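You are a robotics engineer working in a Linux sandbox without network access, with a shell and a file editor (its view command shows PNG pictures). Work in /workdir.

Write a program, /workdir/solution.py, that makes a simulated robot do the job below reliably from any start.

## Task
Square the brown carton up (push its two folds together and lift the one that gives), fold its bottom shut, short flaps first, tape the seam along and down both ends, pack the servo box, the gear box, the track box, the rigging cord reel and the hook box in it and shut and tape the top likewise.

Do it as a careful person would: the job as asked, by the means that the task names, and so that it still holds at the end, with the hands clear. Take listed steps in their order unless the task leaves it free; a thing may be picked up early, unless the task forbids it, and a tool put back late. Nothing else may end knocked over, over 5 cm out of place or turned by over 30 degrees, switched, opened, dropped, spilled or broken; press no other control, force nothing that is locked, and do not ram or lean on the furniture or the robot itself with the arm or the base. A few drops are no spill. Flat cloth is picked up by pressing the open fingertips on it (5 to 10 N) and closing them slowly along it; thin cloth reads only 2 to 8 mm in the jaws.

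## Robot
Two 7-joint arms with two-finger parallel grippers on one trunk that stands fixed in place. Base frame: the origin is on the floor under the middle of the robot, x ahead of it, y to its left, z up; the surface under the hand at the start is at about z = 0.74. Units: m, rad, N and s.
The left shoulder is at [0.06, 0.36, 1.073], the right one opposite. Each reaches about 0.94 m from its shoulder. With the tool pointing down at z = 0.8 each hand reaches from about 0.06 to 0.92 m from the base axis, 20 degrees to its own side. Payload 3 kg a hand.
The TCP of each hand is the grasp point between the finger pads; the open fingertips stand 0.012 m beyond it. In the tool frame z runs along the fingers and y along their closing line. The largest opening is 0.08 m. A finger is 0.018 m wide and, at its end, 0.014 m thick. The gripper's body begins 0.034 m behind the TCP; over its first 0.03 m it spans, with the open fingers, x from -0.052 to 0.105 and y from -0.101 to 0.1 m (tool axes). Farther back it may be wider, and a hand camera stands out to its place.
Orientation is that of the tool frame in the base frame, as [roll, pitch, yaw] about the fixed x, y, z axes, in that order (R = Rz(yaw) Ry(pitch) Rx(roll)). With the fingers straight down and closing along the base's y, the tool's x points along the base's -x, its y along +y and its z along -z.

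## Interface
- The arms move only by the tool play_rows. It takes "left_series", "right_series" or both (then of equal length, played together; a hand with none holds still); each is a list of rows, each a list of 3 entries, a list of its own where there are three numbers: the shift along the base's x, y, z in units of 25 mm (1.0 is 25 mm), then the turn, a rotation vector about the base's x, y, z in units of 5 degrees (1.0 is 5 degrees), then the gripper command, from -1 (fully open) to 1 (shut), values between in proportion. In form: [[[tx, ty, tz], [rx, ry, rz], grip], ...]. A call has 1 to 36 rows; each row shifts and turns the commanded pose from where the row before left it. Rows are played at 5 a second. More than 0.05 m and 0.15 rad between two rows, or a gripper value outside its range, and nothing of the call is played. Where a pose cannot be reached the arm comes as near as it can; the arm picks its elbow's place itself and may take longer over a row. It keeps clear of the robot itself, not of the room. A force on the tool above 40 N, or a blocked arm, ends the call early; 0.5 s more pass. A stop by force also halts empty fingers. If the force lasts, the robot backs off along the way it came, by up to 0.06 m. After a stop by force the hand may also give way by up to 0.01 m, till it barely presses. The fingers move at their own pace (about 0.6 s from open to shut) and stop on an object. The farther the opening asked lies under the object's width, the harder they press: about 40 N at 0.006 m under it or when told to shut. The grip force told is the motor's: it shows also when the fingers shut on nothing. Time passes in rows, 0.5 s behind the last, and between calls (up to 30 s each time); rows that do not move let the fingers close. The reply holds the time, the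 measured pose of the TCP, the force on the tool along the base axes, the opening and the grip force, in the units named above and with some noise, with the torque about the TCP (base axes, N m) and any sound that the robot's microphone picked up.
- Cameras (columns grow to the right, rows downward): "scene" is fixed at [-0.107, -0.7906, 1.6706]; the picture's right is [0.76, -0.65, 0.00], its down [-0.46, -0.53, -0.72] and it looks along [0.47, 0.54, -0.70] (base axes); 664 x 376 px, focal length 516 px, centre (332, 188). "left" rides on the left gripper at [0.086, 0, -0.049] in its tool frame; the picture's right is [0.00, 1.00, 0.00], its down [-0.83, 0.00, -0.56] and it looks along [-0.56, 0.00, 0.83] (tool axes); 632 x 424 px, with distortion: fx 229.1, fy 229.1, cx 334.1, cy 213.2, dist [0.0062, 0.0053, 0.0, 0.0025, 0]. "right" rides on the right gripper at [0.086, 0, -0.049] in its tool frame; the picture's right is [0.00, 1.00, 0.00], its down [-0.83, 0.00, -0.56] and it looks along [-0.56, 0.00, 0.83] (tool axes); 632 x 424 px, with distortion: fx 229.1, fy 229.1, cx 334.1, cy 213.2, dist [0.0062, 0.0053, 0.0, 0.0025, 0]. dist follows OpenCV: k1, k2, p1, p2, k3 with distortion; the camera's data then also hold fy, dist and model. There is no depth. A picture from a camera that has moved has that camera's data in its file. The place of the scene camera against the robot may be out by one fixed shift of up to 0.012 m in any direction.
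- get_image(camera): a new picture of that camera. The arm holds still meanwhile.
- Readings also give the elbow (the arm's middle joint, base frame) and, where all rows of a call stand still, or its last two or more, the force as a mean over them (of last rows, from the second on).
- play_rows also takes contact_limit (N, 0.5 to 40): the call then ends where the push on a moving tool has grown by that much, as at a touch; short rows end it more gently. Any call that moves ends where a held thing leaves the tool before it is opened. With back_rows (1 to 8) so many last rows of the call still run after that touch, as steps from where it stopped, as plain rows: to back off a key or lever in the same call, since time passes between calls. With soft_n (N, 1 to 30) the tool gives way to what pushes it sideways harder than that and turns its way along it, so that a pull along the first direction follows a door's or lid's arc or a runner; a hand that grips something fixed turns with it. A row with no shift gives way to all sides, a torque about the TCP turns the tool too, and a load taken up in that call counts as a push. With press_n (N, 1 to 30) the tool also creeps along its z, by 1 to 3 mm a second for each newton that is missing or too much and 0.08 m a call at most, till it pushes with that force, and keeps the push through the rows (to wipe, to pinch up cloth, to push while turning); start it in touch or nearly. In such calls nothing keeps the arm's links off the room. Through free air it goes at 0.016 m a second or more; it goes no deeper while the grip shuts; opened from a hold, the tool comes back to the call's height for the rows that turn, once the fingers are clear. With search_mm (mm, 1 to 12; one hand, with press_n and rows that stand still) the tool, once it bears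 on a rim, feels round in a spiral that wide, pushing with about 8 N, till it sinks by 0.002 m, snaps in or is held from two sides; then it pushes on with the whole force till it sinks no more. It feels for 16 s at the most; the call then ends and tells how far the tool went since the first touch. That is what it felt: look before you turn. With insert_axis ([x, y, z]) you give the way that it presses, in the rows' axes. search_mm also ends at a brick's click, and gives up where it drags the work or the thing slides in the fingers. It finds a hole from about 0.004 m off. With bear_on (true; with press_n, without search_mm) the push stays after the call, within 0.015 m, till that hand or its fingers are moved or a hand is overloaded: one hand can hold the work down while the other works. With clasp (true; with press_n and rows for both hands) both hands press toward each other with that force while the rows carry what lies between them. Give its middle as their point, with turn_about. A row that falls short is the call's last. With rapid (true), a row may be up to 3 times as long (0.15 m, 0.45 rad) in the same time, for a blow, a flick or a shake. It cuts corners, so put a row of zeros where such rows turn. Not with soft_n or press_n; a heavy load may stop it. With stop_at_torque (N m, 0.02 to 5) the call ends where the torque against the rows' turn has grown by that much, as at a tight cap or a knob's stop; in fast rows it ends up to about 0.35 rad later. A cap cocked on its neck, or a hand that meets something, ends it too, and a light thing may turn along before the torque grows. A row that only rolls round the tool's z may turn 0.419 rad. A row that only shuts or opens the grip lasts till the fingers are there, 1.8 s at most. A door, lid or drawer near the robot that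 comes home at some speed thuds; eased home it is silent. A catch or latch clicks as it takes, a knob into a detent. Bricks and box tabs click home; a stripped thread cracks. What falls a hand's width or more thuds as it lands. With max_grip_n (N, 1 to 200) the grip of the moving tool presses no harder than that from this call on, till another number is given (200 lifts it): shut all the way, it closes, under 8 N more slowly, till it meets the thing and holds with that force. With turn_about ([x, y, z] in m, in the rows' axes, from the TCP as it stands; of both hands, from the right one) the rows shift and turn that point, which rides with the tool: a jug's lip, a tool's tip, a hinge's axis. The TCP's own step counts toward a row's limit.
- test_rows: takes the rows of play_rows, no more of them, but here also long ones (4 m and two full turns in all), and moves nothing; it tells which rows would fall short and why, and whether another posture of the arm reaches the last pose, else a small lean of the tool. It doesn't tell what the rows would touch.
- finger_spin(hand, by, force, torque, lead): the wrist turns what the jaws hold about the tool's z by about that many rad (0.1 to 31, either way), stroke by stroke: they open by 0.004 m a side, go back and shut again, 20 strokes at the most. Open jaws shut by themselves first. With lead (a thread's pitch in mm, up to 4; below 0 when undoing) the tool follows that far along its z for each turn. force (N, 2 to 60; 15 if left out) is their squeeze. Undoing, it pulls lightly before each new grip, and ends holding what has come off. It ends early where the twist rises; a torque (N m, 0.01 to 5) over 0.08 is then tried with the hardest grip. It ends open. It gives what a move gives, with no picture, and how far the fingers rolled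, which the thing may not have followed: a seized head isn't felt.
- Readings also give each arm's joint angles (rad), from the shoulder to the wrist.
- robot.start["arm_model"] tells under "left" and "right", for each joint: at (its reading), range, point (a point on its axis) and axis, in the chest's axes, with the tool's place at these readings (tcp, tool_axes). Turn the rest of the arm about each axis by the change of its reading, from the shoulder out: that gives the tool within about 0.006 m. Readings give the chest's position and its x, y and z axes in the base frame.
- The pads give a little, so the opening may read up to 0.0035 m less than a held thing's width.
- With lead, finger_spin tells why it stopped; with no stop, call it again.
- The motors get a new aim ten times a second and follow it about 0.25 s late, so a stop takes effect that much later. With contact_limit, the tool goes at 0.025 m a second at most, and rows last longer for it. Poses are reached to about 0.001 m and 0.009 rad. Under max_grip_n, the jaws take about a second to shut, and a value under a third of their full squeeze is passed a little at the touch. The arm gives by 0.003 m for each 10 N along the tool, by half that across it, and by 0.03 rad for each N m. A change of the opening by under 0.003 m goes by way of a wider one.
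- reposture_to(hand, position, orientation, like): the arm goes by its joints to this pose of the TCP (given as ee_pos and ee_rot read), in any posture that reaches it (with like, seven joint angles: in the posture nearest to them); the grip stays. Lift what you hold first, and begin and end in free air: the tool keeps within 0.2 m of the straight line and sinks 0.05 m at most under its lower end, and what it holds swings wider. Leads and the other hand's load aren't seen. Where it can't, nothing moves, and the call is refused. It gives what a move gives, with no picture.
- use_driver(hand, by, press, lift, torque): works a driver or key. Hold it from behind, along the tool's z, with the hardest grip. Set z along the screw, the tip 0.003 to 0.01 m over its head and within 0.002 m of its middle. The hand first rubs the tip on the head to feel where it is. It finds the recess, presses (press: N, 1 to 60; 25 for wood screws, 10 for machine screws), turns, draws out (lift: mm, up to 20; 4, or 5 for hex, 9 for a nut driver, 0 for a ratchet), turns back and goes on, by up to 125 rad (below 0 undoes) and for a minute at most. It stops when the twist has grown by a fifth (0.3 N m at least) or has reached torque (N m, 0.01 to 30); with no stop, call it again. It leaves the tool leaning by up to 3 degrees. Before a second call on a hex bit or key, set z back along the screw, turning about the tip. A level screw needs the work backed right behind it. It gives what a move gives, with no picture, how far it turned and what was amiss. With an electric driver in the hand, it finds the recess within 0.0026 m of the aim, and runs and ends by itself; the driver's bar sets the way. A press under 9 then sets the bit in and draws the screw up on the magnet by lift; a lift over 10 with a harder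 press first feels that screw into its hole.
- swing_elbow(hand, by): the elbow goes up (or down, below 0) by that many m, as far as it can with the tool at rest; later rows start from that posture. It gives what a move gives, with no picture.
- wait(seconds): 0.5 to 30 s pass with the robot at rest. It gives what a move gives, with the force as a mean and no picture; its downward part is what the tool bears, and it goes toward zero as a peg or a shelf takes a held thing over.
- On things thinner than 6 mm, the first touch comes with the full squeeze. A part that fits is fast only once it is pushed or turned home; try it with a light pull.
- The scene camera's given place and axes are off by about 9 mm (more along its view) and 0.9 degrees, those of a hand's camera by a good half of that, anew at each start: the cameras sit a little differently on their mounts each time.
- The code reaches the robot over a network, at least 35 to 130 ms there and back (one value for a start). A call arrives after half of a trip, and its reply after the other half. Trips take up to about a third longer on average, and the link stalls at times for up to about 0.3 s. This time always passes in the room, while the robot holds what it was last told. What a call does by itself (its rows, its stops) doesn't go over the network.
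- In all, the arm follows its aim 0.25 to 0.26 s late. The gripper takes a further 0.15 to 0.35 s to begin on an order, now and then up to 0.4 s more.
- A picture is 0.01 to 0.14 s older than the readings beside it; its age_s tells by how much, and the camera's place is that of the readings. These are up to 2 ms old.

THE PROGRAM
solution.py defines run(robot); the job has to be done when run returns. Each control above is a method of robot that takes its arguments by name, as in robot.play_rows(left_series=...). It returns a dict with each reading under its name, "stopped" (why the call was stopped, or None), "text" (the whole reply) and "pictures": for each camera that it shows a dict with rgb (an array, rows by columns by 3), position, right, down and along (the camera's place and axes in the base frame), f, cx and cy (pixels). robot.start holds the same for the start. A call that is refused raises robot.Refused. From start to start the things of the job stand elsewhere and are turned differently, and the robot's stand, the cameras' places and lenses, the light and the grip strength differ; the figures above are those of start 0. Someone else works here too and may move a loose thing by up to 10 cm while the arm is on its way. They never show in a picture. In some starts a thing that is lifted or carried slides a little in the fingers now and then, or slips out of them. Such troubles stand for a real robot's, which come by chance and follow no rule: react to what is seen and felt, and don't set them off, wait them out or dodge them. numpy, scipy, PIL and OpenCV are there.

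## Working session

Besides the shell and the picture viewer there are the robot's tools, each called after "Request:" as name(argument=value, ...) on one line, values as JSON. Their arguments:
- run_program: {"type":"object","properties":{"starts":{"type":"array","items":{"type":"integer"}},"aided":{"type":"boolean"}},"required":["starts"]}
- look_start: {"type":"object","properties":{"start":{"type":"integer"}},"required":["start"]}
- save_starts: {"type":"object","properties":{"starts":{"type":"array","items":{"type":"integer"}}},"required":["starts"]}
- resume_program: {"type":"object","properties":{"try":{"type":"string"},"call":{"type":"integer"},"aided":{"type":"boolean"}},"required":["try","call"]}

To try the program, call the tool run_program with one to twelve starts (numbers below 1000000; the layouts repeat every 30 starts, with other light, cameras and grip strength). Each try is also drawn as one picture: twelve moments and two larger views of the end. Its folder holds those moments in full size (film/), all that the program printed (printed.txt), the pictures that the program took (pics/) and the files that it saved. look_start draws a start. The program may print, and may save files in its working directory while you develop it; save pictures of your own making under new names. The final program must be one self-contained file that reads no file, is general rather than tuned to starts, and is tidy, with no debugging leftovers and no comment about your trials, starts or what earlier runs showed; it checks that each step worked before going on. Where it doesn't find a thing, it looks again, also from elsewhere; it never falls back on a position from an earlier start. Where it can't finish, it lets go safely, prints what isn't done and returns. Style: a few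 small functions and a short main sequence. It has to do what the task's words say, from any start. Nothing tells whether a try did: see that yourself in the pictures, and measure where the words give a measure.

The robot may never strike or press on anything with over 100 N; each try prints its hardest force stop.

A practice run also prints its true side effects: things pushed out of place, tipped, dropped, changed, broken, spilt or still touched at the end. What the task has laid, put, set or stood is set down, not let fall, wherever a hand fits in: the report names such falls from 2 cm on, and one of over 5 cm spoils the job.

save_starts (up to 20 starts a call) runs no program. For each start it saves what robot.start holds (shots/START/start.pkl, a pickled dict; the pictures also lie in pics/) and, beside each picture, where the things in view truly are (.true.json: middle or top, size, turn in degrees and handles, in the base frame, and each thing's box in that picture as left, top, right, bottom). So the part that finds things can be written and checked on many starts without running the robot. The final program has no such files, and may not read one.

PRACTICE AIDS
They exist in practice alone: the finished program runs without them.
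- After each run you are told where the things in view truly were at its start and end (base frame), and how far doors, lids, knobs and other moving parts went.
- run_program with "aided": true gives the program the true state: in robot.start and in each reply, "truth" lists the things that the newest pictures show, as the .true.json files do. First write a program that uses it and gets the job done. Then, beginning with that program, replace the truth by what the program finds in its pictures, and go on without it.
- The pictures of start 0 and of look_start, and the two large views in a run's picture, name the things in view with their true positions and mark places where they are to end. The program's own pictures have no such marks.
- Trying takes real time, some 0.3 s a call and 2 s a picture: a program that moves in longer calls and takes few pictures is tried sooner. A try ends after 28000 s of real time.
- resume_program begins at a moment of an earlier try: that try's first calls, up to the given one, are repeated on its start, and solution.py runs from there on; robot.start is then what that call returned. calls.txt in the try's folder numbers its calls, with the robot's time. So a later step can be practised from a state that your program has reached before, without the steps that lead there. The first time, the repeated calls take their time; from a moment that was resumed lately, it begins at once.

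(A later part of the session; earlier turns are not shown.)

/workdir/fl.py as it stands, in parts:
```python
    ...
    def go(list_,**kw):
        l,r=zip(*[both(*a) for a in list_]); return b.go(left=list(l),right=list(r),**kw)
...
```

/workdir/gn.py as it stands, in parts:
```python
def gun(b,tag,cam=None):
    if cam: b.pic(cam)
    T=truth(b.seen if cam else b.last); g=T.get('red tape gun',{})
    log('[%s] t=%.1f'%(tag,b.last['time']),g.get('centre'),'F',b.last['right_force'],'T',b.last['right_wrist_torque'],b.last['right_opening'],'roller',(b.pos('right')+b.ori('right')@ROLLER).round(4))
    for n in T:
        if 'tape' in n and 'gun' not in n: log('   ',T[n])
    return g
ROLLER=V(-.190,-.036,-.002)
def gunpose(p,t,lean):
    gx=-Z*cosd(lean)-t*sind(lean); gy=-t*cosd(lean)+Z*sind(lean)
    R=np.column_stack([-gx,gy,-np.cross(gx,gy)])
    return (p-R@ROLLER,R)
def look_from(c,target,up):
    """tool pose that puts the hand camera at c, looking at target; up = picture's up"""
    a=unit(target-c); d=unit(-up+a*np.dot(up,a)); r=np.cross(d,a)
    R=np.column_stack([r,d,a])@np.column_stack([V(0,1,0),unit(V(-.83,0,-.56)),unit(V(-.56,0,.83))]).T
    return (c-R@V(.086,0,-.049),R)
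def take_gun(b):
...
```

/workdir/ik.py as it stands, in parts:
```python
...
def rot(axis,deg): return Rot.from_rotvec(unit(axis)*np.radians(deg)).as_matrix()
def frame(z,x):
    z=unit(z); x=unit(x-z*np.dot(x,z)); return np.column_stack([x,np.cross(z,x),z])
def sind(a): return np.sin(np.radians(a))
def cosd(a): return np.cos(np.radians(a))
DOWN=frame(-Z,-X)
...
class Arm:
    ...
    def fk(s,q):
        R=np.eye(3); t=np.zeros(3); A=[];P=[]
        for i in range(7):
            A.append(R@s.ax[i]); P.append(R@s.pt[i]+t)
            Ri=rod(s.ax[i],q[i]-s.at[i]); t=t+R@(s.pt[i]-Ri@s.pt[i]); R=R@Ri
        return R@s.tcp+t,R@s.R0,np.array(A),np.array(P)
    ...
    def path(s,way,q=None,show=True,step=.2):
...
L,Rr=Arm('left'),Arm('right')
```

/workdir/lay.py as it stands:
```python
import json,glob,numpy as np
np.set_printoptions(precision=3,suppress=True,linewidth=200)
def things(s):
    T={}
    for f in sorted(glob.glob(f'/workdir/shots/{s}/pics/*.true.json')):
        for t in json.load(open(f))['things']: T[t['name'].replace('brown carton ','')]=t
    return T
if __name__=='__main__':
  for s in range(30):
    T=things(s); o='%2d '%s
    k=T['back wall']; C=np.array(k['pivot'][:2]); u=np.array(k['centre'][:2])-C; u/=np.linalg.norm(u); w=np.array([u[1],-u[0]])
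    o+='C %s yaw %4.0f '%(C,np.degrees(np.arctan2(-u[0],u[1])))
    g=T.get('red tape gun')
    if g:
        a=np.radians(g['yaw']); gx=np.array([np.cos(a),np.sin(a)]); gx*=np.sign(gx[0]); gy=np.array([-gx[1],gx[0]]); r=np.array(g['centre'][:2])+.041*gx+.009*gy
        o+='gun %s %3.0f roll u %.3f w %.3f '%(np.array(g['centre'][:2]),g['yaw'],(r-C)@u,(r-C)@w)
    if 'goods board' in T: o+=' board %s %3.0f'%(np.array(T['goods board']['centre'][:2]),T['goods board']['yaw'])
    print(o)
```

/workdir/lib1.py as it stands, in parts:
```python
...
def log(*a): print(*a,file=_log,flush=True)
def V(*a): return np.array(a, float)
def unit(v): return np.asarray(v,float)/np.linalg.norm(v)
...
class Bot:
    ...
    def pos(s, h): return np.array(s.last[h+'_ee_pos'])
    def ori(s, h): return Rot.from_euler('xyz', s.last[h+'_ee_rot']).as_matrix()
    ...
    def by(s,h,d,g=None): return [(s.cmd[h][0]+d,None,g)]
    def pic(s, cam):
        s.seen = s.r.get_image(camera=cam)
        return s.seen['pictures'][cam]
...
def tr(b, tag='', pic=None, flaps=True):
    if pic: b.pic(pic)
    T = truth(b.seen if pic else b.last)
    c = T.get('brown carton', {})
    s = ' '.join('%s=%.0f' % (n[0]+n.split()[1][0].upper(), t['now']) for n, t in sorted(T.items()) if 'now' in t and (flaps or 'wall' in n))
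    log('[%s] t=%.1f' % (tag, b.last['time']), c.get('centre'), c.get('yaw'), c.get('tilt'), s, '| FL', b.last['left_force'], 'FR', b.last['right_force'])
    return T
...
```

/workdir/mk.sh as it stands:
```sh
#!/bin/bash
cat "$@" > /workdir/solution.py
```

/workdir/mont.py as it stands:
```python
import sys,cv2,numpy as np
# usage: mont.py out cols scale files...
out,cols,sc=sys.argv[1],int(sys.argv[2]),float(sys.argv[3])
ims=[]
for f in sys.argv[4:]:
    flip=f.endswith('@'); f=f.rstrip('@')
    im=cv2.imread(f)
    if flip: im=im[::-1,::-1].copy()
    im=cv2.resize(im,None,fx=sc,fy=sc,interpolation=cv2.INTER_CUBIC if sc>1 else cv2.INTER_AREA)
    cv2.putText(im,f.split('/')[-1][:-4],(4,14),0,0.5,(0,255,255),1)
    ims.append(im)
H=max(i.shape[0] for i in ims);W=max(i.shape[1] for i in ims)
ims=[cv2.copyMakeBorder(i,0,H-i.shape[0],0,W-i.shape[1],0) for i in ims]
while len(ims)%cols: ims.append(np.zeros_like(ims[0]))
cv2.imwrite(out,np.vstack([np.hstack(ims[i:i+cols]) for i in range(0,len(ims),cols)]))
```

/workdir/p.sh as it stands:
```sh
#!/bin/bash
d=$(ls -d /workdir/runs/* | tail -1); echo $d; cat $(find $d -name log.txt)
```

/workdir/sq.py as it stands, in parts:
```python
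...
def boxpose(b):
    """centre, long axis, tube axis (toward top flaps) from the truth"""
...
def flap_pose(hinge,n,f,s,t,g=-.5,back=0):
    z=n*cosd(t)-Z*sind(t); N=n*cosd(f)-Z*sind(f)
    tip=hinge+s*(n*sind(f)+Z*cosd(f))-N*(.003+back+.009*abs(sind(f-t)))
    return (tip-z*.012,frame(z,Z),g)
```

View /workdir/v/a.png

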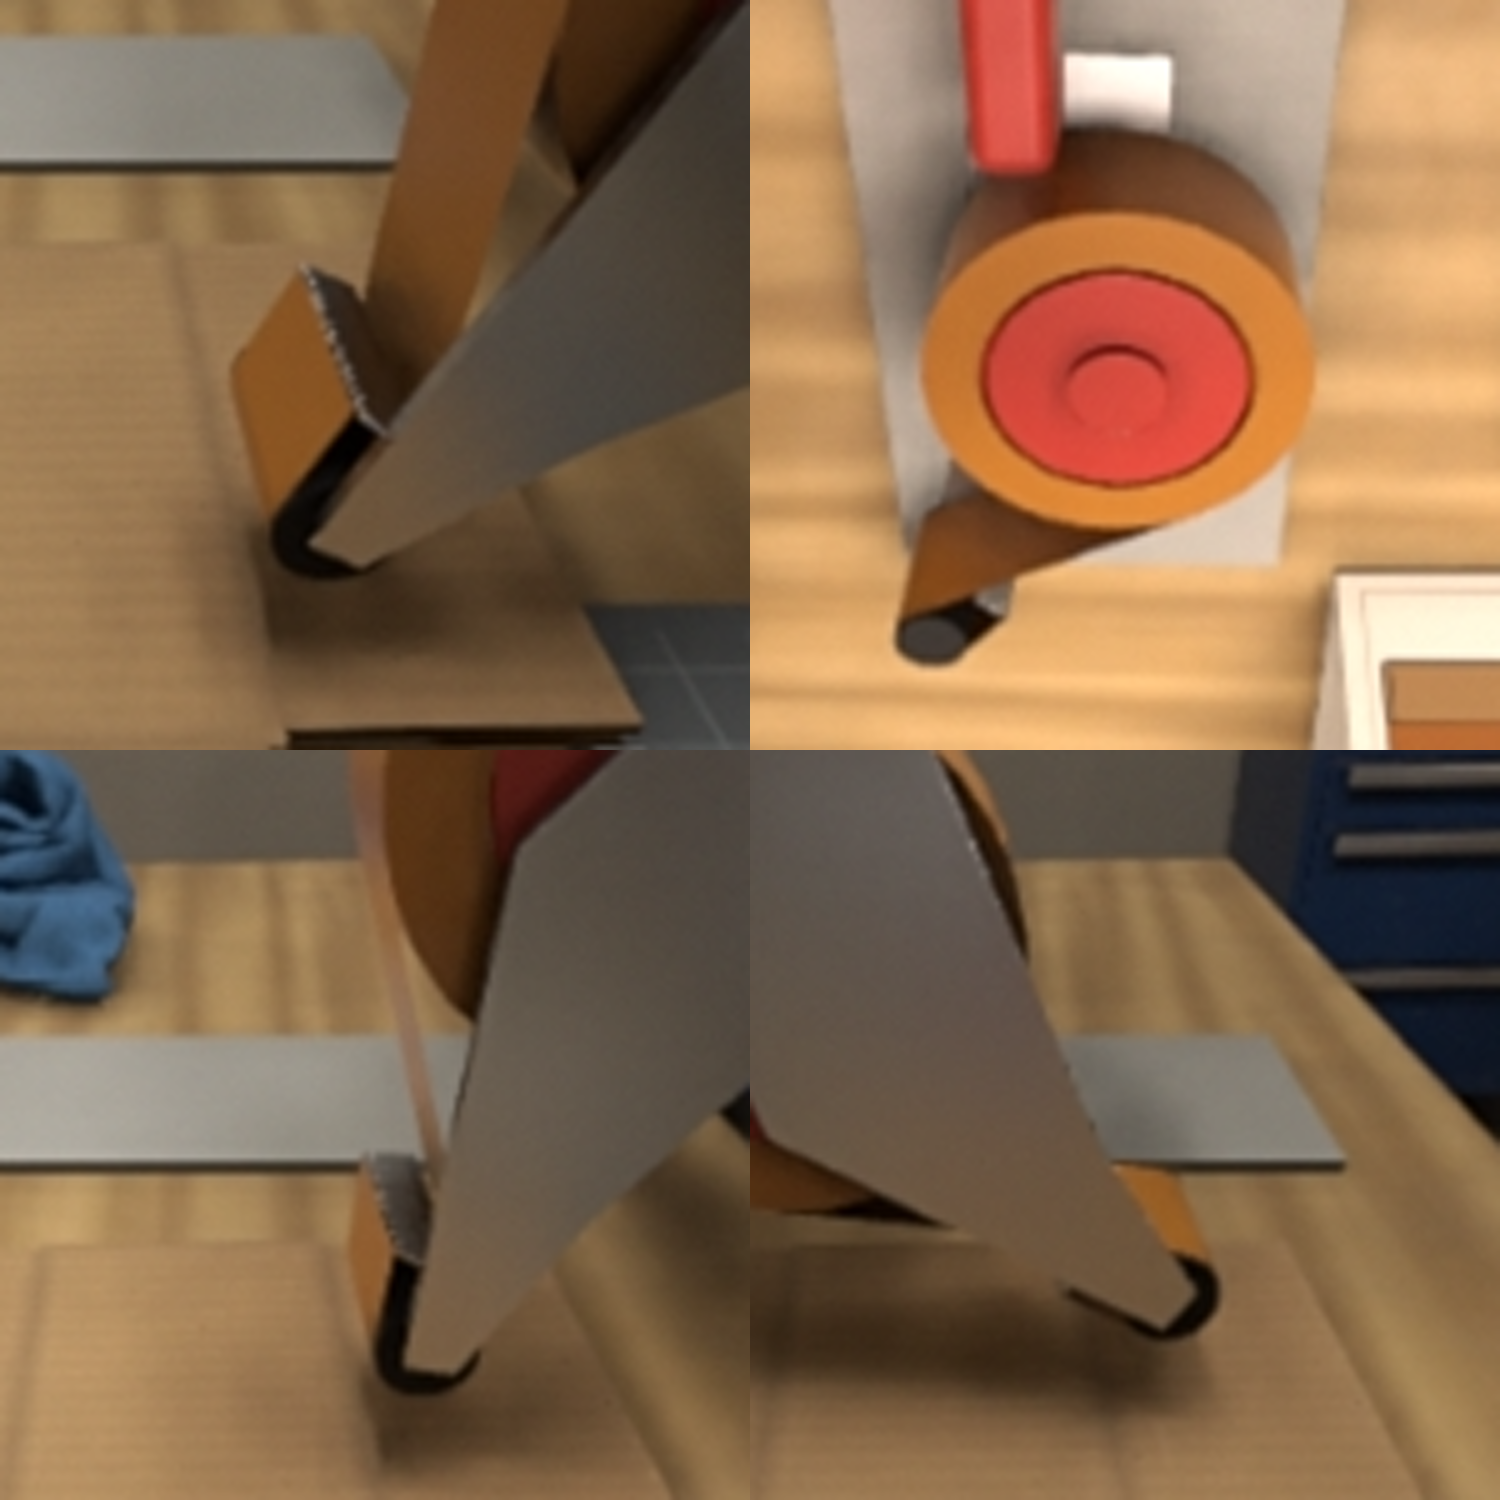

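```bash
cd /workdir && cat > e3.py <<'E'
def run(robot):
    b = Bot(robot); take_gun(b); t=-X
    b.go(left=[look_from(V(.48,.16,.95),V(.48,-.1,.76),Z)])
    b.go(right=[gunpose(V(.52,-.25,.9),t,30)],w=.1)
    for y,lean,z0,xs in ((-.058,30,.015,(.515,.5,.48,.45)),(-.22,30,.015,(.59,.575,.56,.535))):
        P=lambda x,z:gunpose(V(x,y,.74+z),t,lean)
        b.go(right=[P(xs[0],.08),P(xs[0],.032)],w=.1)
        b.go(right=[P(xs[0],z0)],v=.003,still=8); gun(b,lean)
        for x in xs[1:]:
            b.go(right=[P(x,z0)],v=.005); gun(b,x)
        b.go(right=[P(x-.02,.05)],v=.005); gun(b,'up','left')
E
./mk.sh lib1.py sq.py fl.py gn.py e3.py
```

```text
(no output)
```

Request:
run_program(starts=[3], aided=true)

```text
start 3: the program ran to its end; ended at 43 s after 22 calls; force stops 0; side effects: parcel gun is still touched; picture: runs/026_start3/film.png
truly, at the start (base frame, m): brown carton middle [0.478, -0.088, 0.742], turned -89.0 degrees; servo box middle [0.428, 0.194, 0.759], turned -87.0 degrees; brown carton inside top [0.438, -0.088, 0.813], turned -89.0 degrees; gear box middle [0.427, 0.094, 0.758], turned -96.0 degrees; track box middle [0.338, 0.187, 0.76], turned -94.0 degrees; rigging cord reel middle [0.337, 0.085, 0.76], turned 89.0 degrees; hook box middle [0.514, 0.128, 0.761], turned -85.0 degrees; brown carton back wall middle [0.479, -0.228, 0.751], turned to 178.0 degrees (shut 90.0, open 0.0); yellow duster middle [0.585, 0.359, 0.756]; brown carton back top flap middle [0.56, -0.227, 0.751], turned to 0.0 degrees (shut 90.0, open 0.0); blue bench towel middle [0.445, 0.39, 0.756]; brown carton right wall middle [0.479, -0.258, 0.744], turned to 2.0 degrees (shut 90.0, open 0.0); brown carton right top flap middle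 [0.557, -0.257, 0.744], turned to -0.0 degrees (shut 90.0, open 0.0); goods board middle [0.422, 0.144, 0.743], turned -91.0 degrees; brown carton back bottom flap middle [0.398, -0.228, 0.751], turned to 0.0 degrees (shut 90.0, open 0.0); brown carton right bottom flap middle [0.402, -0.258, 0.744], turned to -0.0 degrees (shut 90.0, open 0.0)
truly, at the end (base frame, m): brown carton middle [0.44, -0.078, 0.742], turned -104.0 degrees; servo box middle [0.428, 0.194, 0.759], turned -87.0 degrees; brown carton inside top [0.401, -0.068, 0.813], turned -104.0 degrees; gear box middle [0.427, 0.094, 0.758], turned -96.0 degrees; track box middle [0.338, 0.187, 0.76], turned -94.0 degrees; rigging cord reel middle [0.337, 0.085, 0.76], turned 89.0 degrees; hook box middle [0.514, 0.128, 0.761], turned -85.0 degrees; red tape gun middle [0.492, -0.221, 0.938], turned 1.0 degrees; goods board middle [0.422, 0.144, 0.743], turned -91.0 degrees; brown carton left wall middle [0.447, -0.049, 0.748], turned to 2.0 degrees (shut 90.0, open 0.0); brown carton left bottom flap middle [0.372, -0.029, 0.748], turned to 0.0 degrees (shut 90.0, open 0.0); brown carton left top flap middle [0.522, -0.068, 0.748], turned to 0.2 degrees (shut 90.0, open 0.0); brown carton back top flap middle [0.484, -0.233, 0.75], turned to 0.5 degrees (shut 90.0, open 0.0); brown carton back wall middle [0.405, -0.213, 0.751], turned to 178.0 degrees (shut 90.0, open 0.0); brown carton right wall middle [0.398, -0.243, 0.744], turned to 2.0 degrees (shut 90.0, open 0.0); brown carton front bottom flap middle [0.361, -0.058, 0.742], turned to 0.0 degrees (shut 90.0, open 0.0)
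truly, parts that move: brown carton back wall turns from 90 (shut) to 0 (open) degrees: 178 at the start, 178 to 178 on the way, 178 at the end; brown carton back top flap turns from 90 (shut) to 0 (open) degrees: 0 at the start, 0 to 0.5 on the way, 0.5 at the end; brown carton right wall turns from 90 (shut) to 0 (open) degrees: 2 at the start, 2 to 2 on the way, 2 at the end; brown carton right top flap turns from 90 (shut) to 0 (open) degrees: -0 at the start, -0.1 to -0 on the way, -0.1 at the end; brown carton back bottom flap turns from 90 (shut) to 0 (open) degrees: 0 at the start, 0 to 0 on the way, 0 at the end; brown carton right bottom flap turns from 90 (shut) to 0 (open) degrees: -0 at the start, -0 to -0 on the way, -0 at the end; brown carton left wall turns from 90 (shut) to 0 (open) degrees: 2 at the start, 2 to 2 on the way, 2 at the end; brown carton left top flap turns from 90 (shut) to 0 (open) degrees: 0 at the start, 0 to 0.3 on the way, 0.2 at the end
```

```bash
cd /workdir && ./p.sh; d=$(ls -d runs/* | tail -1); python mont.py v/m.png 2 1.3 $(ls $d/pics/*left.png | tail -2)
```

```text
/workdir/runs/026_start3
[30] t=24.2 [0.493, -0.057, 0.909] F [-2.0, 0.8, 10.4] T [-0.13, -0.52, -0.03] 0.0218 roller [ 0.5201 -0.0571  0.7626]
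[0.5] t=25.4 [0.479, -0.057, 0.908] F [0.5, -0.1, 7.8] T [-0.03, -0.86, 0.05] 0.0218 roller [ 0.5083 -0.0575  0.7626]
[0.48] t=26.8 [0.459, -0.058, 0.908] F [2.1, 0.3, 8.0] T [-0.09, -0.88, 0.09] 0.0218 roller [ 0.4882 -0.0579  0.7625]
[0.45] t=28.6 [0.429, -0.058, 0.909] F [1.3, 0.5, 7.0] T [-0.12, -0.76, 0.08] 0.0218 roller [ 0.4579 -0.0582  0.7626]
[up] t=30.9 [0.407, -0.058, 0.938] F [0.1, 0.2, -5.0] T [0.04, 0.26, -0.01] 0.0218 roller [ 0.4298 -0.0585  0.7916]
[30] t=36.5 [0.566, -0.22, 0.903] F [0.3, 0.2, -4.1] T [0.0, 0.23, 0.0] 0.0218 roller [ 0.5897 -0.2204  0.7562]
[0.575] t=37.7 [0.552, -0.219, 0.903] F [0.3, -1.3, -3.8] T [0.0, 0.16, -0.02] 0.0218 roller [ 0.5758 -0.2194  0.7557]
[0.56] t=38.9 [0.537, -0.22, 0.903] F [0.3, 0.4, -5.0] T [0.03, 0.22, 0.01] 0.0218 roller [ 0.5599 -0.2198  0.7563]
[0.535] t=40.4 [0.512, -0.221, 0.903] F [0.6, 0.6, -3.6] T [-0.03, 0.16, 0.03] 0.0218 roller [ 0.5349 -0.2211  0.7557]
[up] t=42.8 [0.492, -0.221, 0.938] F [0.0, -0.5, -4.6] T [0.02, 0.24, -0.03] 0.0218 roller [ 0.5154 -0.2207  0.7909]
```

View /workdir/v/m.png

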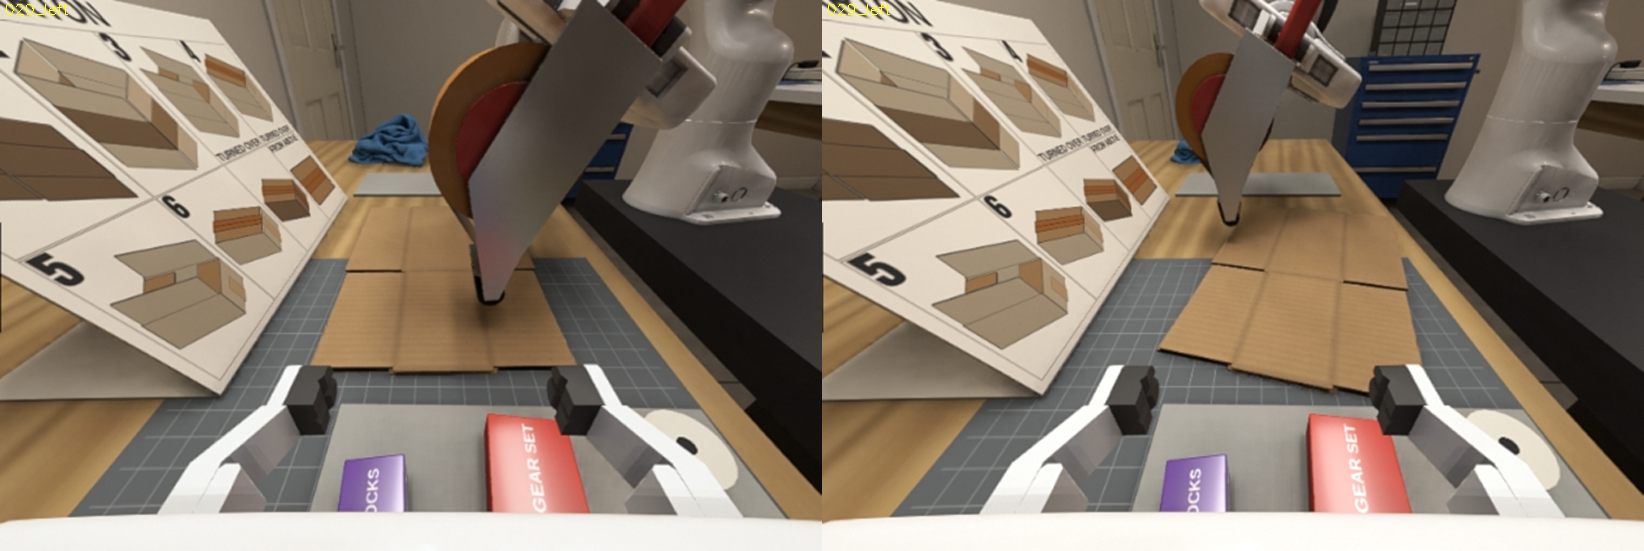

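```bash
cd /workdir && python lay.py; python - <<'E'
from lay import *
import pickle
for s in range(30):
    T=things(s)
    if 'leaflet' in T: print(s,T['leaflet'].get('centre'),T['leaflet'].get('size'),T['leaflet'].get('yaw'),end='; ')
E
cat t1.py
```

```text
 0 C [ 0.462 -0.322] yaw    9  board [0.417 0.141] -91
 1 C [ 0.426 -0.317] yaw    1  board [0.452 0.145] -91
 2 C [ 0.433 -0.334] yaw    2 
 3 C [ 0.48  -0.328] yaw    1  board [0.422 0.144] -91
 4 C [ 0.458 -0.382] yaw   -3 gun [ 0.508 -0.496]  -1 roll u -0.100 w 0.097  board [0.468 0.086] -87
 5 C [ 0.474 -0.426] yaw   -4  board [0.427 0.043] -91
 6 C [ 0.466 -0.43 ] yaw   -4 gun [ 0.498 -0.539]   7 roll u -0.090 w 0.078  board [0.49  0.036] -92
 7 C [ 0.481 -0.428] yaw   -1 
 8 C [ 0.421 -0.327] yaw  -14 
 9 C [ 0.394 -0.415] yaw  -10  board [0.45  0.045] -90
10 C [ 0.497 -0.375] yaw   -6  board [0.55  0.095] -90
11 C [ 0.493 -0.383] yaw   -3 gun [ 0.461 -0.491]   1 roll u -0.098 w 0.014  board [0.45  0.095] -90
12 C [ 0.564 -0.428] yaw  -10  board [0.6   0.045] -90
13 C [ 0.518 -0.33 ] yaw    6  board [0.512 0.137] -92
14 C [ 0.627 -0.42 ] yaw   16 gun [ 0.569 -0.548]   0 roll u -0.109 w -0.050 
15 C [ 0.455 -0.323] yaw    6  board [0.434 0.141] -88
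16 C [ 0.519 -0.321] yaw    2 gun [ 0.517 -0.479]   2 roll u -0.149 w 0.034 
17 C [ 0.544 -0.331] yaw   -2 gun [ 0.552 -0.459] -12 roll u -0.126 w 0.055 
18 C [ 0.591 -0.416] yaw   12  board [0.55  0.045] -90
19 C [ 0.494 -0.431] yaw   -1  board [0.482 0.036] -88
20 C [ 0.616 -0.431] yaw    2 
21 C [ 0.459 -0.37 ] yaw  -10 
22 C [ 0.675 -0.361] yaw   22 
23 C [ 0.515 -0.376] yaw   12  board [0.428 0.087] -89
24 C [ 0.447 -0.326] yaw  -14 
25 C [ 0.599 -0.427] yaw    6  board [0.566 0.034] -90
26 C [ 0.58  -0.274] yaw   15  board [0.478 0.198] -90
27 C [ 0.431 -0.377] yaw  -12  board [0.51  0.088] -93
28 C [ 0.42  -0.263] yaw  -17  board [0.45  0.195] -90
29 C [ 0.43  -0.325] yaw   -0  board [0.44  0.135] -92
0 [0.75, -0.175, 0.873] [0.42, 0.193, 0.265] -90.0; 1 [0.746, -0.184, 0.873] [0.42, 0.193, 0.265] -88.0; 4 [0.788, -0.23, 0.873] [0.42, 0.193, 0.265] -90.0; 5 [0.75, -0.275, 0.873] [0.42, 0.193, 0.265] -90.0; 9 [0.75, -0.275, 0.873] [0.42, 0.193, 0.265] -90.0; 11 [0.754, -0.221, 0.873] [0.42, 0.193, 0.265] -86.0; 13 [0.8, -0.175, 0.873] [0.42, 0.193, 0.265] -90.0; 15 [0.75, -0.175, 0.873] [0.42, 0.193, 0.265] -90.0; 24 [0.75, -0.175, 0.873] [0.42, 0.193, 0.265] -90.0; 27 [0.8, -0.225, 0.873] [0.42, 0.193, 0.265] -90.0; 28 [0.751, -0.137, 0.873] [0.42, 0.193, 0.265] -88.0; 29 [0.75, -0.175, 0.873] [0.42, 0.193, 0.265] -90.0; from ik import *
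def clamp(c,n,al,tau,cam):
    Rb=rot(Y,al); m=Rb@-Z
    z=n*cosd(tau)+m*sind(tau); return c-z*.012, frame(z,-m*cam)
for x in (.48,):
  for cam in (1,-1):
    print('x',x,'cam',cam,'first flip')
    for A,n,y in ((Rr,Y,-.27),(L,-Y,-.06)):
        pre=[(V(x,y,1.0),frame(-Z,n*cam))]
        A.path(pre+[clamp(V(x,y,z),n,al,30,cam) for al,z in ((-30,.83),(15,.9),(60,.86))])
  for sg in (1,-1):
    print('180 flip',sg)
    for A,n,y in ((Rr,Y,-.24),(L,-Y,-.09)):
        pre=[(V(x,y,1.0),frame(-Z,-n))]
        A.path(pre+[clamp(V(x,y,z),n,al*sg,t,-1) for al,z,t in ((0,.85,30),(45,.92,20),(90,.92,0),(135,.92,-20),(180,.8,-30))])
```

```bash
cd /workdir && cat > t2.py <<'E'
from ik import *
import sys
exec(open('gn.py').read()); exec(open('sq.py').read())
print(L.lo,L.hi,L.at)
def balls(A,q,gun=False):
    p,R,_,P=A.fk(q); B=[]
    for f in np.linspace(0,1,6): B.append((P[3]*(1-f)+P[4]*f,.06))
    for d in (.1,.15,.2,.25): B.append((p-R[:,2]*d,.055))
    for y in (-.08,-.04,0,.04,.08): B.append((p+R@V(0,y,-.06),.028))
    B.append((p+R@V(.09,0,-.049),.022))
    if gun: B+= [(p+R@V(-.091,.025,0),.055),(p+R@V(.06,0,0),.015)]
    return B
def leaf(B,dx,dy):
    m=9
    for c,r in B:
        a=V(.655+dx,0,.74); e=V(.19,0,.265); f=np.clip((c-a)@e/(e@e),0,1); n=a+e*f; n[1]=np.clip(c[1],-.385+dy,.035+dy)
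        m=min(m,np.linalg.norm(c-n)-r)
    return m
def gap(A,B): return min(np.linalg.norm(a-b)-r-s for a,r in A for b,s in B)
def seq(tag,lw,rw,dx,dy,gun=False):
    ql,qr=L.at.copy(),Rr.at.copy(); ml=mr=lf=g=tk=9
    for k,(l,r) in enumerate(zip(lw,rw)):
        ql,a=L.path([l[:2]],ql,False); qr,b=Rr.path([r[:2]],qr,False)
        if k==0: continue
        ml=min(ml,a); mr=min(mr,b)
        BL,BR=balls(L,ql),balls(Rr,qr,gun); lf=min(lf,leaf(BL+BR,dx,dy)); g=min(g,gap(BL,BR))
        tk=min(tk,min(np.hypot(c[0],max(0,abs(c[1])-.2))-r for c,r in (BL+BR) if c[2]<1.2))
    return '%s L%.2f R%.2f lf%.2f g%.2f tk%.2f |'%(tag,ml,mr,lf,g,tk)
for psi,cx in ((0,.46),(25,.45),(45,.42),(45,.45),(60,.44)):
  print('psi',psi,cx)
  for dx,dy in ((0,.05),(0,-.1),(.15,-.1)):
    c=V(cx+dx*.8,-.14+dy,.74+.045); t=rot(Z,psi)@-X; n=np.cross(t,Z); o=''
    def fl(axis,half,S):
        W=[[(c-a*.2+Z*.3,frame(-Z,a))]+[flap_pose(c-a*half+Z*.046,a,*s) for s in S] for a in (axis,-axis)]
        return W
    o+=seq('short',*fl(t,.1,[(0,.04,45,0,.02),(135,.022,46)]),dx,dy)
    o+=seq('long',*fl(-n,.07,[(0,.055,40,0,.02),(90,.035,40)]),dx,dy)
    top=c+Z*.05
    hold=lambda a,tl:(top+t*a+Z*.012,frame(-Z*cosd(tl)-t*sind(tl),t))
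    o+=seq('tape',[(V(.45,.1,1.1),DOWN),hold(.06,25),hold(.06,25),(V(.45,.2,1.1),DOWN),hold(-.03,0),hold(-.03,0)],
      [gunpose(V(.5,-.35,.95),t,70)]+[gunpose(top+t*a+Z*z,t,l) for a,z,l in ((-.112,-.05,-15),(-.07,.012,-15),(.08,.012,45),(.08,.012,45),(.112,-.05,45))],dx,dy,True)
    print(dx,dy,o)
E
time python t2.py
```

```text
[-2.862 -1.728 -2.862  0.105 -2.862 -0.576 -3.648] [2.862 1.728 2.862 3.037 2.862 3.124 2.077] [ 0.114 -0.25   0.104  2.47   0.032  0.921  0.196]
psi 0 0.46
0 0.05 short L-0.07 R0.04 lf0.03 g0.05 tk-0.06 |long L0.63 R0.44 lf0.15 g0.00 tk0.26 |tape L0.18 R-0.08 lf0.02 g-0.02 tk0.16 |
0 -0.1 short L-0.13 R-0.33 lf0.10 g0.04 tk0.15 |long L0.80 R0.47 lf0.15 g0.00 tk0.26 |tape L0.30 R-0.05 lf0.02 g-0.02 tk0.20 |
0.15 -0.1 short L-0.24 R-0.13 lf0.19 g0.05 tk0.10 |long L0.87 R0.85 lf0.18 g0.00 tk0.28 |tape L-0.01 R0.25 lf0.04 g-0.00 tk0.22 |
psi 25 0.45
0 0.05 short L0.86 R0.11 lf0.06 g0.06 tk-0.06 |long L0.35 R0.69 lf0.13 g0.00 tk-0.04 |tape L0.01 R0.16 lf0.01 g0.00 tk0.19 |
0 -0.1 short L-0.01 R-0.56 lf0.07 g0.21 tk0.13 |long L0.33 R0.67 lf0.13 g0.00 tk-0.05 |tape L0.08 R0.32 lf0.01 g0.00 tk0.14 |
0.15 -0.1 short L-0.12 R0.13 lf0.16 g0.06 tk0.08 |long L0.62 R1.10 lf0.16 g0.00 tk0.25 |tape L0.26 R0.50 lf0.03 g-0.04 tk0.18 |
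psi 45 0.42
0 0.05 short L1.06 R-0.07 lf0.12 g0.06 tk0.00 |long L0.25 R0.80 lf0.14 g0.00 tk-0.05 |tape L-0.01 R0.40 lf0.01 g0.00 tk0.11 |
0 -0.1 short L0.87 R-0.97 lf0.12 g0.28 tk0.13 |long L0.18 R0.75 lf0.14 g0.00 tk-0.06 |tape L0.00 R0.57 lf0.01 g0.00 tk0.06 |
0.15 -0.1 short L0.55 R0.21 lf0.14 g0.06 tk0.28 |long L-0.11 R1.06 lf0.16 g0.00 tk0.21 |tape L0.08 R0.43 lf0.03 g-0.07 tk0.15 |
psi 45 0.45
0 0.05 short L1.07 R0.00 lf0.10 g0.06 tk0.04 |long L0.26 R0.90 lf0.12 g0.00 tk-0.05 |tape L-0.01 R0.50 lf-0.02 g0.00 tk0.14 |
0 -0.1 short L0.81 R-0.06 lf0.10 g0.06 tk0.22 |long L0.17 R0.86 lf0.12 g0.00 tk-0.05 |tape L0.01 R0.66 lf-0.02 g0.00 tk0.08 |
0.15 -0.1 short L-0.02 R0.30 lf0.12 g0.06 tk0.27 |long L0.24 R0.97 lf0.14 g0.00 tk0.15 |tape L-0.01 R-0.03 lf0.03 g-0.10 tk0.16 |
psi 60 0.44
0 0.05 short L0.92 R0.09 lf0.12 g0.06 tk0.19 |long L0.21 R1.02 lf0.09 g0.00 tk-0.04 |tape L-0.00 R0.67 lf-0.01 g-0.03 tk0.12 |
0 -0.1 short L0.94 R0.05 lf0.12 g0.06 tk0.25 |long L0.24 R0.94 lf0.09 g0.00 tk-0.06 |tape L-0.02 R0.85 lf-0.01 g0.00 tk0.08 |
0.15 -0.1 short L0.71 R0.40 lf0.14 g0.06 tk0.28 |long L0.36 R0.85 lf0.12 g0.00 tk0.04 |tape L-0.05 R-2.08 lf0.04 g-0.08 tk0.16 |
real	0m17.533s
user	0m17.415s
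sys	0m0.132s
```

```bash
cd /workdir && cat > bx.py <<'E'
def park(b):
    b.go(left=[(V(.45,.2,1.1),DOWN)],right=[(V(.42,-.42,1.1),DOWN)])
def boxnow(b):
    c,u,w,th=boxpose(b); log('box',c,u,w,th); u[2]=0
    return c,unit(u)
def yaw_box(b,c,u,c1,u1):
    """right hand pinches a standing long flap and slides the box round; u along +y at first"""
    n=np.cross(u,Z); a=np.degrees(np.arctan2(np.cross(u,u1)[2],u@u1))
    def at(f):
        R=rot(Z,a*f); return (c+(c1-c)*f+R@n*.0715+Z*.095,frame(-Z,R@-u))
    p,R=at(0)
    b.go(right=[(p+Z*.08,R,0),(p,R)]); b.go(right=[(None,None,1)],still=4); tr(b,'pinch')
    b.go(right=[at(f) for f in np.linspace(.1,1,10)],v=.015,w=.07,still=2); tr(b,'yawed')
    b.go(right=[(None,None,0)],still=4); b.go(right=b.by('right',Z*.1))
def fold_long(b,c,t,hold=5):
    n=np.cross(t,Z)
    def poses(L): return dict(left=[flap_pose(c+n*.07+Z*.046,-n,*a) for a in L],right=[flap_pose(c-n*.07+Z*.046,n,*a) for a in L])
    b.go(**poses([(0,.13,40,-.9,.06),(0,.055,40,-.9,.02)]))
    S=lambda a:np.interp(a,[0,40,90],[.055,.05,.035])
    for f0 in range(0,90,15):
        b.go(**poses([(a,S(a),40,-.9) for a in np.arange(3,16,3)+f0]),v=.01,still=2); tr(b,f0+15)
    b.last=b.r.wait(seconds=hold)
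    b.go(**poses([(a,S(a),40,-.9) for a in range(90,20,-10)]),v=.01)
    b.go(left=b.by('left',n*.08+Z*.1),right=b.by('right',-n*.08+Z*.1)); park(b); tr(b,'long','scene')
E
cat > e4.py <<'E'
def run(robot):
    b = Bot(robot)
    b.go(left=b.by('left',V(0,.07,.1)),right=b.by('right',V(0,-.07,.1))); park(b)
    c,u=boxnow(b); u*=np.sign(u[1]); t=rot(Z,15)@-X
    yaw_box(b,c,u,V(.46,-.14,c[2]),-t); park(b); tr(b,'y','scene')
    c,u=boxnow(b); t=-u*np.sign(u[0])
    fold_long(b,c,t); boxnow(b)
    take_gun(b); b.pic('scene')
E
./mk.sh lib1.py sq.py fl.py gn.py bx.py e4.py
```

```text
(no output)
```

Request:
resume_program(try="021_start3", call=45, aided=true)

```text
start 3: the program ran to its end; ended at 211 s after 31 calls; force stops 0; side effects: parcel gun is still touched; picture: runs/027_start3/film.png
truly, at the start (base frame, m): brown carton middle [0.478, -0.088, 0.742], turned -89.0 degrees; servo box middle [0.428, 0.194, 0.759], turned -87.0 degrees; brown carton inside top [0.438, -0.088, 0.813], turned -89.0 degrees; gear box middle [0.427, 0.094, 0.758], turned -96.0 degrees; track box middle [0.338, 0.187, 0.76], turned -94.0 degrees; rigging cord reel middle [0.337, 0.085, 0.76], turned 89.0 degrees; hook box middle [0.514, 0.128, 0.761], turned -85.0 degrees; brown carton back wall middle [0.479, -0.228, 0.751], turned to 178.0 degrees (shut 90.0, open 0.0); yellow duster middle [0.585, 0.359, 0.756]; brown carton back top flap middle [0.56, -0.227, 0.751], turned to 0.0 degrees (shut 90.0, open 0.0); blue bench towel middle [0.445, 0.39, 0.756]; brown carton right wall middle [0.479, -0.258, 0.744], turned to 2.0 degrees (shut 90.0, open 0.0); brown carton right top flap middle [0.557, -0.257, 0.744], turned to -0.0 degrees (shut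 90.0, open 0.0); goods board middle [0.422, 0.144, 0.743], turned -91.0 degrees; brown carton back bottom flap middle [0.398, -0.228, 0.751], turned to 0.0 degrees (shut 90.0, open 0.0); brown carton right bottom flap middle [0.402, -0.258, 0.744], turned to -0.0 degrees (shut 90.0, open 0.0)
truly, at the end (base frame, m): brown carton middle [0.446, -0.072, 0.856], turned -165.0 degrees; brown carton inside top [0.465, -0.142, 0.896], turned -165.0 degrees; track box middle [0.338, 0.187, 0.76], turned -94.0 degrees; rigging cord reel middle [0.337, 0.085, 0.76], turned 89.0 degrees; red tape gun middle [0.485, -0.471, 1.053], turned -1.0 degrees; tape gun board middle [0.483, -0.473, 0.743], turned -91.0 degrees; brown carton back bottom flap middle [0.476, -0.186, 0.926], turned to 47.4 degrees (shut 90.0, open 0.0); brown carton back wall middle [0.483, -0.211, 0.856], turned to 90.5 degrees (shut 90.0, open 0.0); brown carton front bottom flap middle [0.453, -0.097, 0.927], turned to 45.4 degrees (shut 90.0, open 0.0); goods board middle [0.422, 0.144, 0.743], turned -91.0 degrees; brown carton right bottom flap middle [0.401, -0.159, 0.9], turned to 86.9 degrees (shut 90.0, open 0.0); brown carton right wall middle [0.366, -0.169, 0.856], turned to 89.5 degrees (shut 90.0, open 0.0); brown carton left bottom flap middle [0.528, -0.124, 0.9], turned to 86.7 degrees (shut 90.0, open 0.0); brown carton back top flap middle [0.483, -0.211, 0.775], turned to 0.7 degrees (shut 90.0, open 0.0); blue club t-shirt middle [0.605, -0.715, 0.771]; brown carton left wall middle [0.563, -0.115, 0.856], turned to 89.5 degrees (shut 90.0, open 0.0)
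truly, parts that move: brown carton back wall turns from 90 (shut) to 0 (open) degrees: 178 at the start, 90.1 to 178 on the way, 90.5 at the end; brown carton back top flap turns from 90 (shut) to 0 (open) degrees: 0 at the start, -0.9 to 0.7 on the way, 0.7 at the end; brown carton right wall turns from 90 (shut) to 0 (open) degrees: 2 at the start, 2 to 89.9 on the way, 89.5 at the end; brown carton right top flap turns from 90 (shut) to 0 (open) degrees: -0 at the start, -0 to -0 on the way, -0 at the end; brown carton back bottom flap turns from 90 (shut) to 0 (open) degrees: 0 at the start, 0 to 83.2 on the way, 47.4 at the end; brown carton right bottom flap turns from 90 (shut) to 0 (open) degrees: -0 at the start, -0 to 89.2 on the way, 86.9 at the end; brown carton left bottom flap turns from 90 (shut) to 0 (open) degrees: 81.3 at the start, 81.2 to 89.2 on the way, 86.7 at the end; brown carton left wall turns from 90 (shut) to 0 (open) degrees: 89.4 at the start, 88.9 to 89.9 on the way, 89.5 at the end
```

```bash
cd /workdir && ./p.sh; d=$(ls -d runs/* | tail -1); tail -3 $d/calls.txt; python mont.py v/m.png 2 1 $(ls $d/pics/*scene.png | tail -4)
```

```text
/workdir/runs/027_start3
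box [ 0.4925 -0.2475  0.856 ] [-0.025   0.9997  0.    ] [-0. -0. -1.] 89.4
[pinch] t=159.1 [0.421, -0.247, 0.856] -89.0 90 bB=-0 bT=1 bW=91 fB=0 lB=81 lW=89 rB=81 rT=-0 rW=89 | FL [-0.2, 0.0, 0.1] FR [0.3, 0.5, 0.5]
[yawed] t=164.1 [0.447, -0.07, 0.856] -165.0 90 bB=0 bT=-1 bW=91 fB=0 lB=81 lW=89 rB=81 rT=-0 rW=89 | FL [-0.2, 0.3, -0.1] FR [-1.0, 0.3, 0.9]
[y] t=169.9 [0.447, -0.07, 0.856] -165.0 90 bB=0 bW=91 fB=0 lB=81 rB=81 rW=89 | FL [-0.3, -0.3, -0.6] FR [-0.3, 0.5, 0.8]
box [ 0.4642 -0.1395  0.856 ] [0.967  0.2547 0.    ] [-0. -0. -1.] 88.9
[15] t=177.4 [0.447, -0.071, 0.856] -165.0 90 bB=14 bT=-1 bW=91 fB=14 fT=1 lB=81 lW=89 rB=81 rW=89 | FL [-1.5, 3.9, 2.6] FR [2.6, -5.3, 0.9]
[30] t=179.3 [0.446, -0.071, 0.856] -165.0 90 bB=24 bT=-0 bW=90 fB=25 fT=1 lB=82 lW=90 rB=82 rW=90 | FL [-6.8, 12.2, 10.9] FR [3.2, -12.1, 4.5]
[45] t=181.3 [0.446, -0.071, 0.856] -165.0 90 bB=41 bT=-0 bW=90 fB=42 fT=1 lB=86 lW=90 rB=86 rW=90 | FL [-1.9, 2.2, 8.6] FR [1.6, -2.6, 8.7]
[60] t=183.3 [0.446, -0.071, 0.856] -165.0 90 bB=55 bT=-0 bW=90 fB=55 fT=1 lB=87 lW=90 rB=87 rW=90 | FL [0.6, -0.1, 9.5] FR [1.0, 0.3, 8.9]
[75] t=185.3 [0.446, -0.072, 0.856] -165.0 90 bB=69 bT=0 bW=90 fB=66 fT=0 lB=88 lW=90 rB=88 rW=90 | FL [2.0, -1.5, 9.5] FR [-1.5, 2.4, 9.6]
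[90] t=187.2 [0.446, -0.072, 0.856] -165.0 90 bB=83 bT=0 bW=90 fB=79 fT=0 lB=89 lW=90 rB=89 rW=90 | FL [1.6, -4.0, 9.2] FR [-1.9, 4.0, 7.8]
[long] t=199.9 [0.446, -0.072, 0.856] -165.0 90 bB=47 bW=90 fB=45 lB=87 rB=87 rW=90 | FL [0.1, 0.2, 0.2] FR [0.3, -0.3, 0.7]
box [ 0.4645 -0.1416  0.856 ] [0.9645 0.2641 0.    ] [-0. -0. -1.] 89.5
74 208.1 s play_rows
75 211.2 s play_rows
76 211.3 s get_image
```

View /workdir/v/m.png

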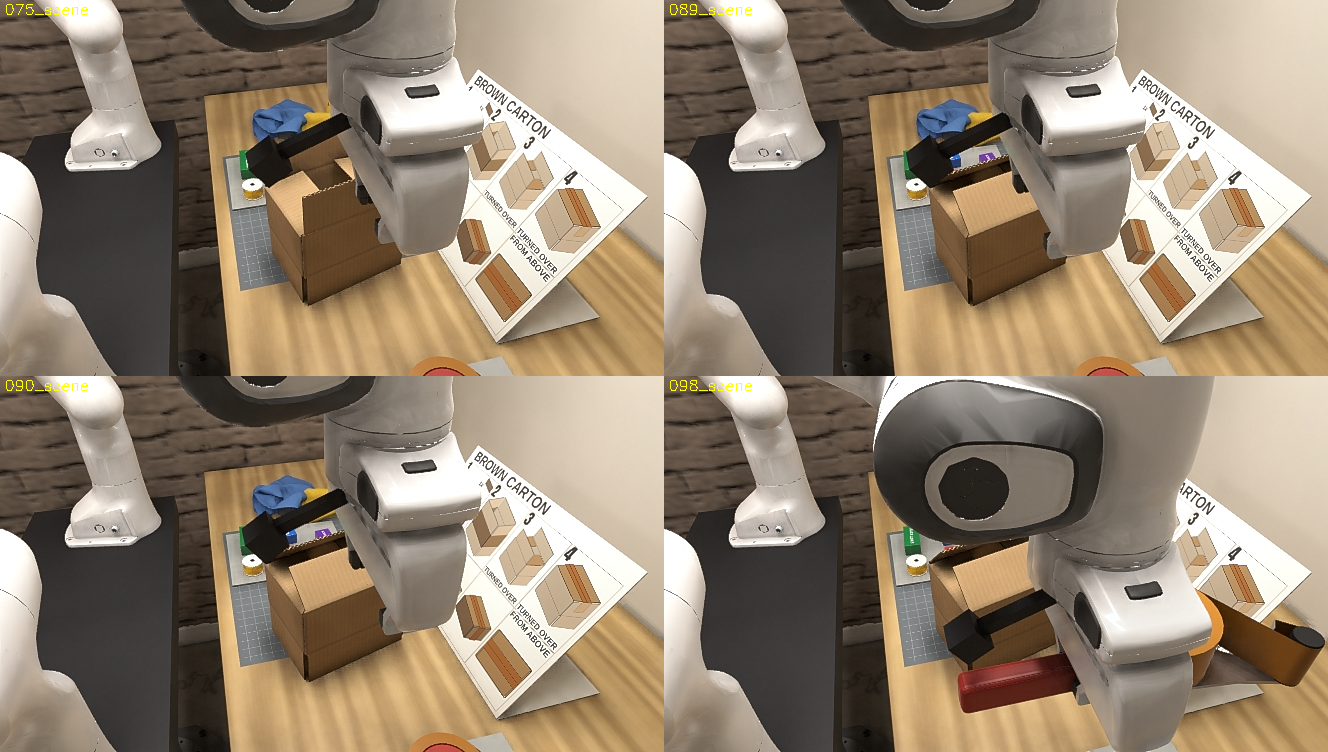

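```bash
cd /workdir && cat > e5.py <<'E'
def run(robot):
    b = Bot(robot)
    c=V(.4645,-.1416,.856); t=-unit(V(.9645,.2641,0)); n=np.cross(t,Z); top=c+Z*.049
    def hold(a,z,tl):
        zz=-Z*cosd(tl)-t*sind(tl)
        return (top+t*a+Z*(z+.009*abs(sind(tl)))-zz*.012,frame(zz,t),-.4)
    G=lambda a,z,l:gunpose(top+t*a+Z*z,t,l)
    def st(tag,cam=None):
        T=tr(b,tag,cam); r=b.pos('right')+b.ori('right')@ROLLER-top; F=V(*b.last['right_force'])
        log('     roller t %.4f n %.4f z %.4f'%(r@t,r@n,r[2]),'F t %.1f n %.1f z %.1f'%(F@t,F@n,F[2]+4.3),'Tq %.2f'%(V(*b.last['right_wrist_torque'])@n))
        for k in T:
            if 'tape' in k and 'gun' not in k: log(T[k])
    b.go(left=[hold(.055,.09,25)],right=[gunpose(V(.52,-.33,1.0),t,60)]); 
    b.go(left=[hold(.055,.04,25)],v=.02)
    b.go(left=[hold(.055,-.002,25)],v=.005,still=2); st('held','left')
    b.go(right=[G(-.05,.08,20),G(-.128,.03,-15),G(-.128,-.05,-15)],w=.1); st('pre','left')
    for a in (-.116,-.113,-.110):
        b.go(right=[G(a,-.05,-15)],v=.003,still=3); st(a)
    for z in (-.04,-.02,0):
        b.go(right=[G(a,z,-15)],v=.004); st(z)
    b.go(right=[G(-.103-.007*cosd(k),.009*sind(k),-15) for k in range(15,91,15)],v=.004); st('edge','left')
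    for a in (-.09,-.07,-.05):
        b.go(right=[G(a,.009,-15)],v=.004); st(a)
    st('end','left'); b.pic('scene'); b.pic('right')
E
./mk.sh lib1.py sq.py fl.py gn.py bx.py e5.py
```

```text
(no output)
```

Request:
resume_program(try="027_start3", call=76, aided=true)

```text
start 3: the program ran to its end; ended at 236 s after 20 calls; force stops 0; side effects: kit carton back bottom is still touched; kit carton front bottom is still touched; parcel gun is still touched; picture: runs/028_start3/film.png
truly, at the start (base frame, m): brown carton middle [0.478, -0.088, 0.742], turned -89.0 degrees; servo box middle [0.428, 0.194, 0.759], turned -87.0 degrees; brown carton inside top [0.438, -0.088, 0.813], turned -89.0 degrees; gear box middle [0.427, 0.094, 0.758], turned -96.0 degrees; track box middle [0.338, 0.187, 0.76], turned -94.0 degrees; rigging cord reel middle [0.337, 0.085, 0.76], turned 89.0 degrees; hook box middle [0.514, 0.128, 0.761], turned -85.0 degrees; brown carton back wall middle [0.479, -0.228, 0.751], turned to 178.0 degrees (shut 90.0, open 0.0); yellow duster middle [0.585, 0.359, 0.756]; brown carton back top flap middle [0.56, -0.227, 0.751], turned to 0.0 degrees (shut 90.0, open 0.0); blue bench towel middle [0.445, 0.39, 0.756]; brown carton right wall middle [0.479, -0.258, 0.744], turned to 2.0 degrees (shut 90.0, open 0.0); brown carton right top flap middle [0.557, -0.257, 0.744], turned to -0.0 degrees (shut 90.0, open 0.0); goods board middle [0.422, 0.144, 0.743], turned -91.0 degrees; brown carton back bottom flap middle [0.398, -0.228, 0.751], turned to 0.0 degrees (shut 90.0, open 0.0); brown carton right bottom flap middle [0.402, -0.258, 0.744], turned to -0.0 degrees (shut 90.0, open 0.0)
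truly, at the end (base frame, m): brown carton middle [0.416, -0.081, 0.856], turned -168.0 degrees; brown carton inside top [0.431, -0.151, 0.896], turned -168.0 degrees; track box middle [0.338, 0.187, 0.76], turned -94.0 degrees; rigging cord reel middle [0.337, 0.085, 0.76], turned 89.0 degrees; hook box middle [0.514, 0.128, 0.761], turned -85.0 degrees; brown carton right bottom flap middle [0.367, -0.164, 0.898], turned to 90.0 degrees (shut 90.0, open 0.0); brown carton back bottom flap middle [0.44, -0.186, 0.902], turned to 89.9 degrees (shut 90.0, open 0.0); brown carton front bottom flap middle [0.424, -0.116, 0.902], turned to 90.3 degrees (shut 90.0, open 0.0); red tape gun middle [0.605, -0.105, 1.042], turned -163.0 degrees; brown carton right wall middle [0.332, -0.172, 0.856], turned to 90.3 degrees (shut 90.0, open 0.0); brown carton back wall middle [0.447, -0.221, 0.856], turned to 89.7 degrees (shut 90.0, open 0.0); brown carton left wall middle [0.532, -0.13, 0.856], turned to 90.3 degrees (shut 90.0, open 0.0); brown carton right top flap middle [0.332, -0.172, 0.779], turned to -0.0 degrees (shut 90.0, open 0.0); brown carton back top flap middle [0.447, -0.221, 0.775], turned to 0.5 degrees (shut 90.0, open 0.0); leaflet middle [0.75, -0.175, 0.873], turned -90.0 degrees; goods board middle [0.422, 0.144, 0.743], turned -91.0 degrees
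truly, parts that move: brown carton back wall turns from 90 (shut) to 0 (open) degrees: 178 at the start, 89.7 to 178 on the way, 89.7 at the end; brown carton back top flap turns from 90 (shut) to 0 (open) degrees: 0 at the start, -0.9 to 1.1 on the way, 0.5 at the end; brown carton right wall turns from 90 (shut) to 0 (open) degrees: 2 at the start, 2 to 90.3 on the way, 90.3 at the end; brown carton right top flap turns from 90 (shut) to 0 (open) degrees: -0 at the start, -0 to -0 on the way, -0 at the end; brown carton back bottom flap turns from 90 (shut) to 0 (open) degrees: 0 at the start, 0 to 89.9 on the way, 89.9 at the end; brown carton right bottom flap turns from 90 (shut) to 0 (open) degrees: -0 at the start, -0 to 90 on the way, 90 at the end; brown carton left bottom flap turns from 90 (shut) to 0 (open) degrees: 81.3 at the start, 81.2 to 90 on the way, 90 at the end; brown carton left wall turns from 90 (shut) to 0 (open) degrees: 89.4 at the start, 88.9 to 90.3 on the way, 90.3 at the end
```

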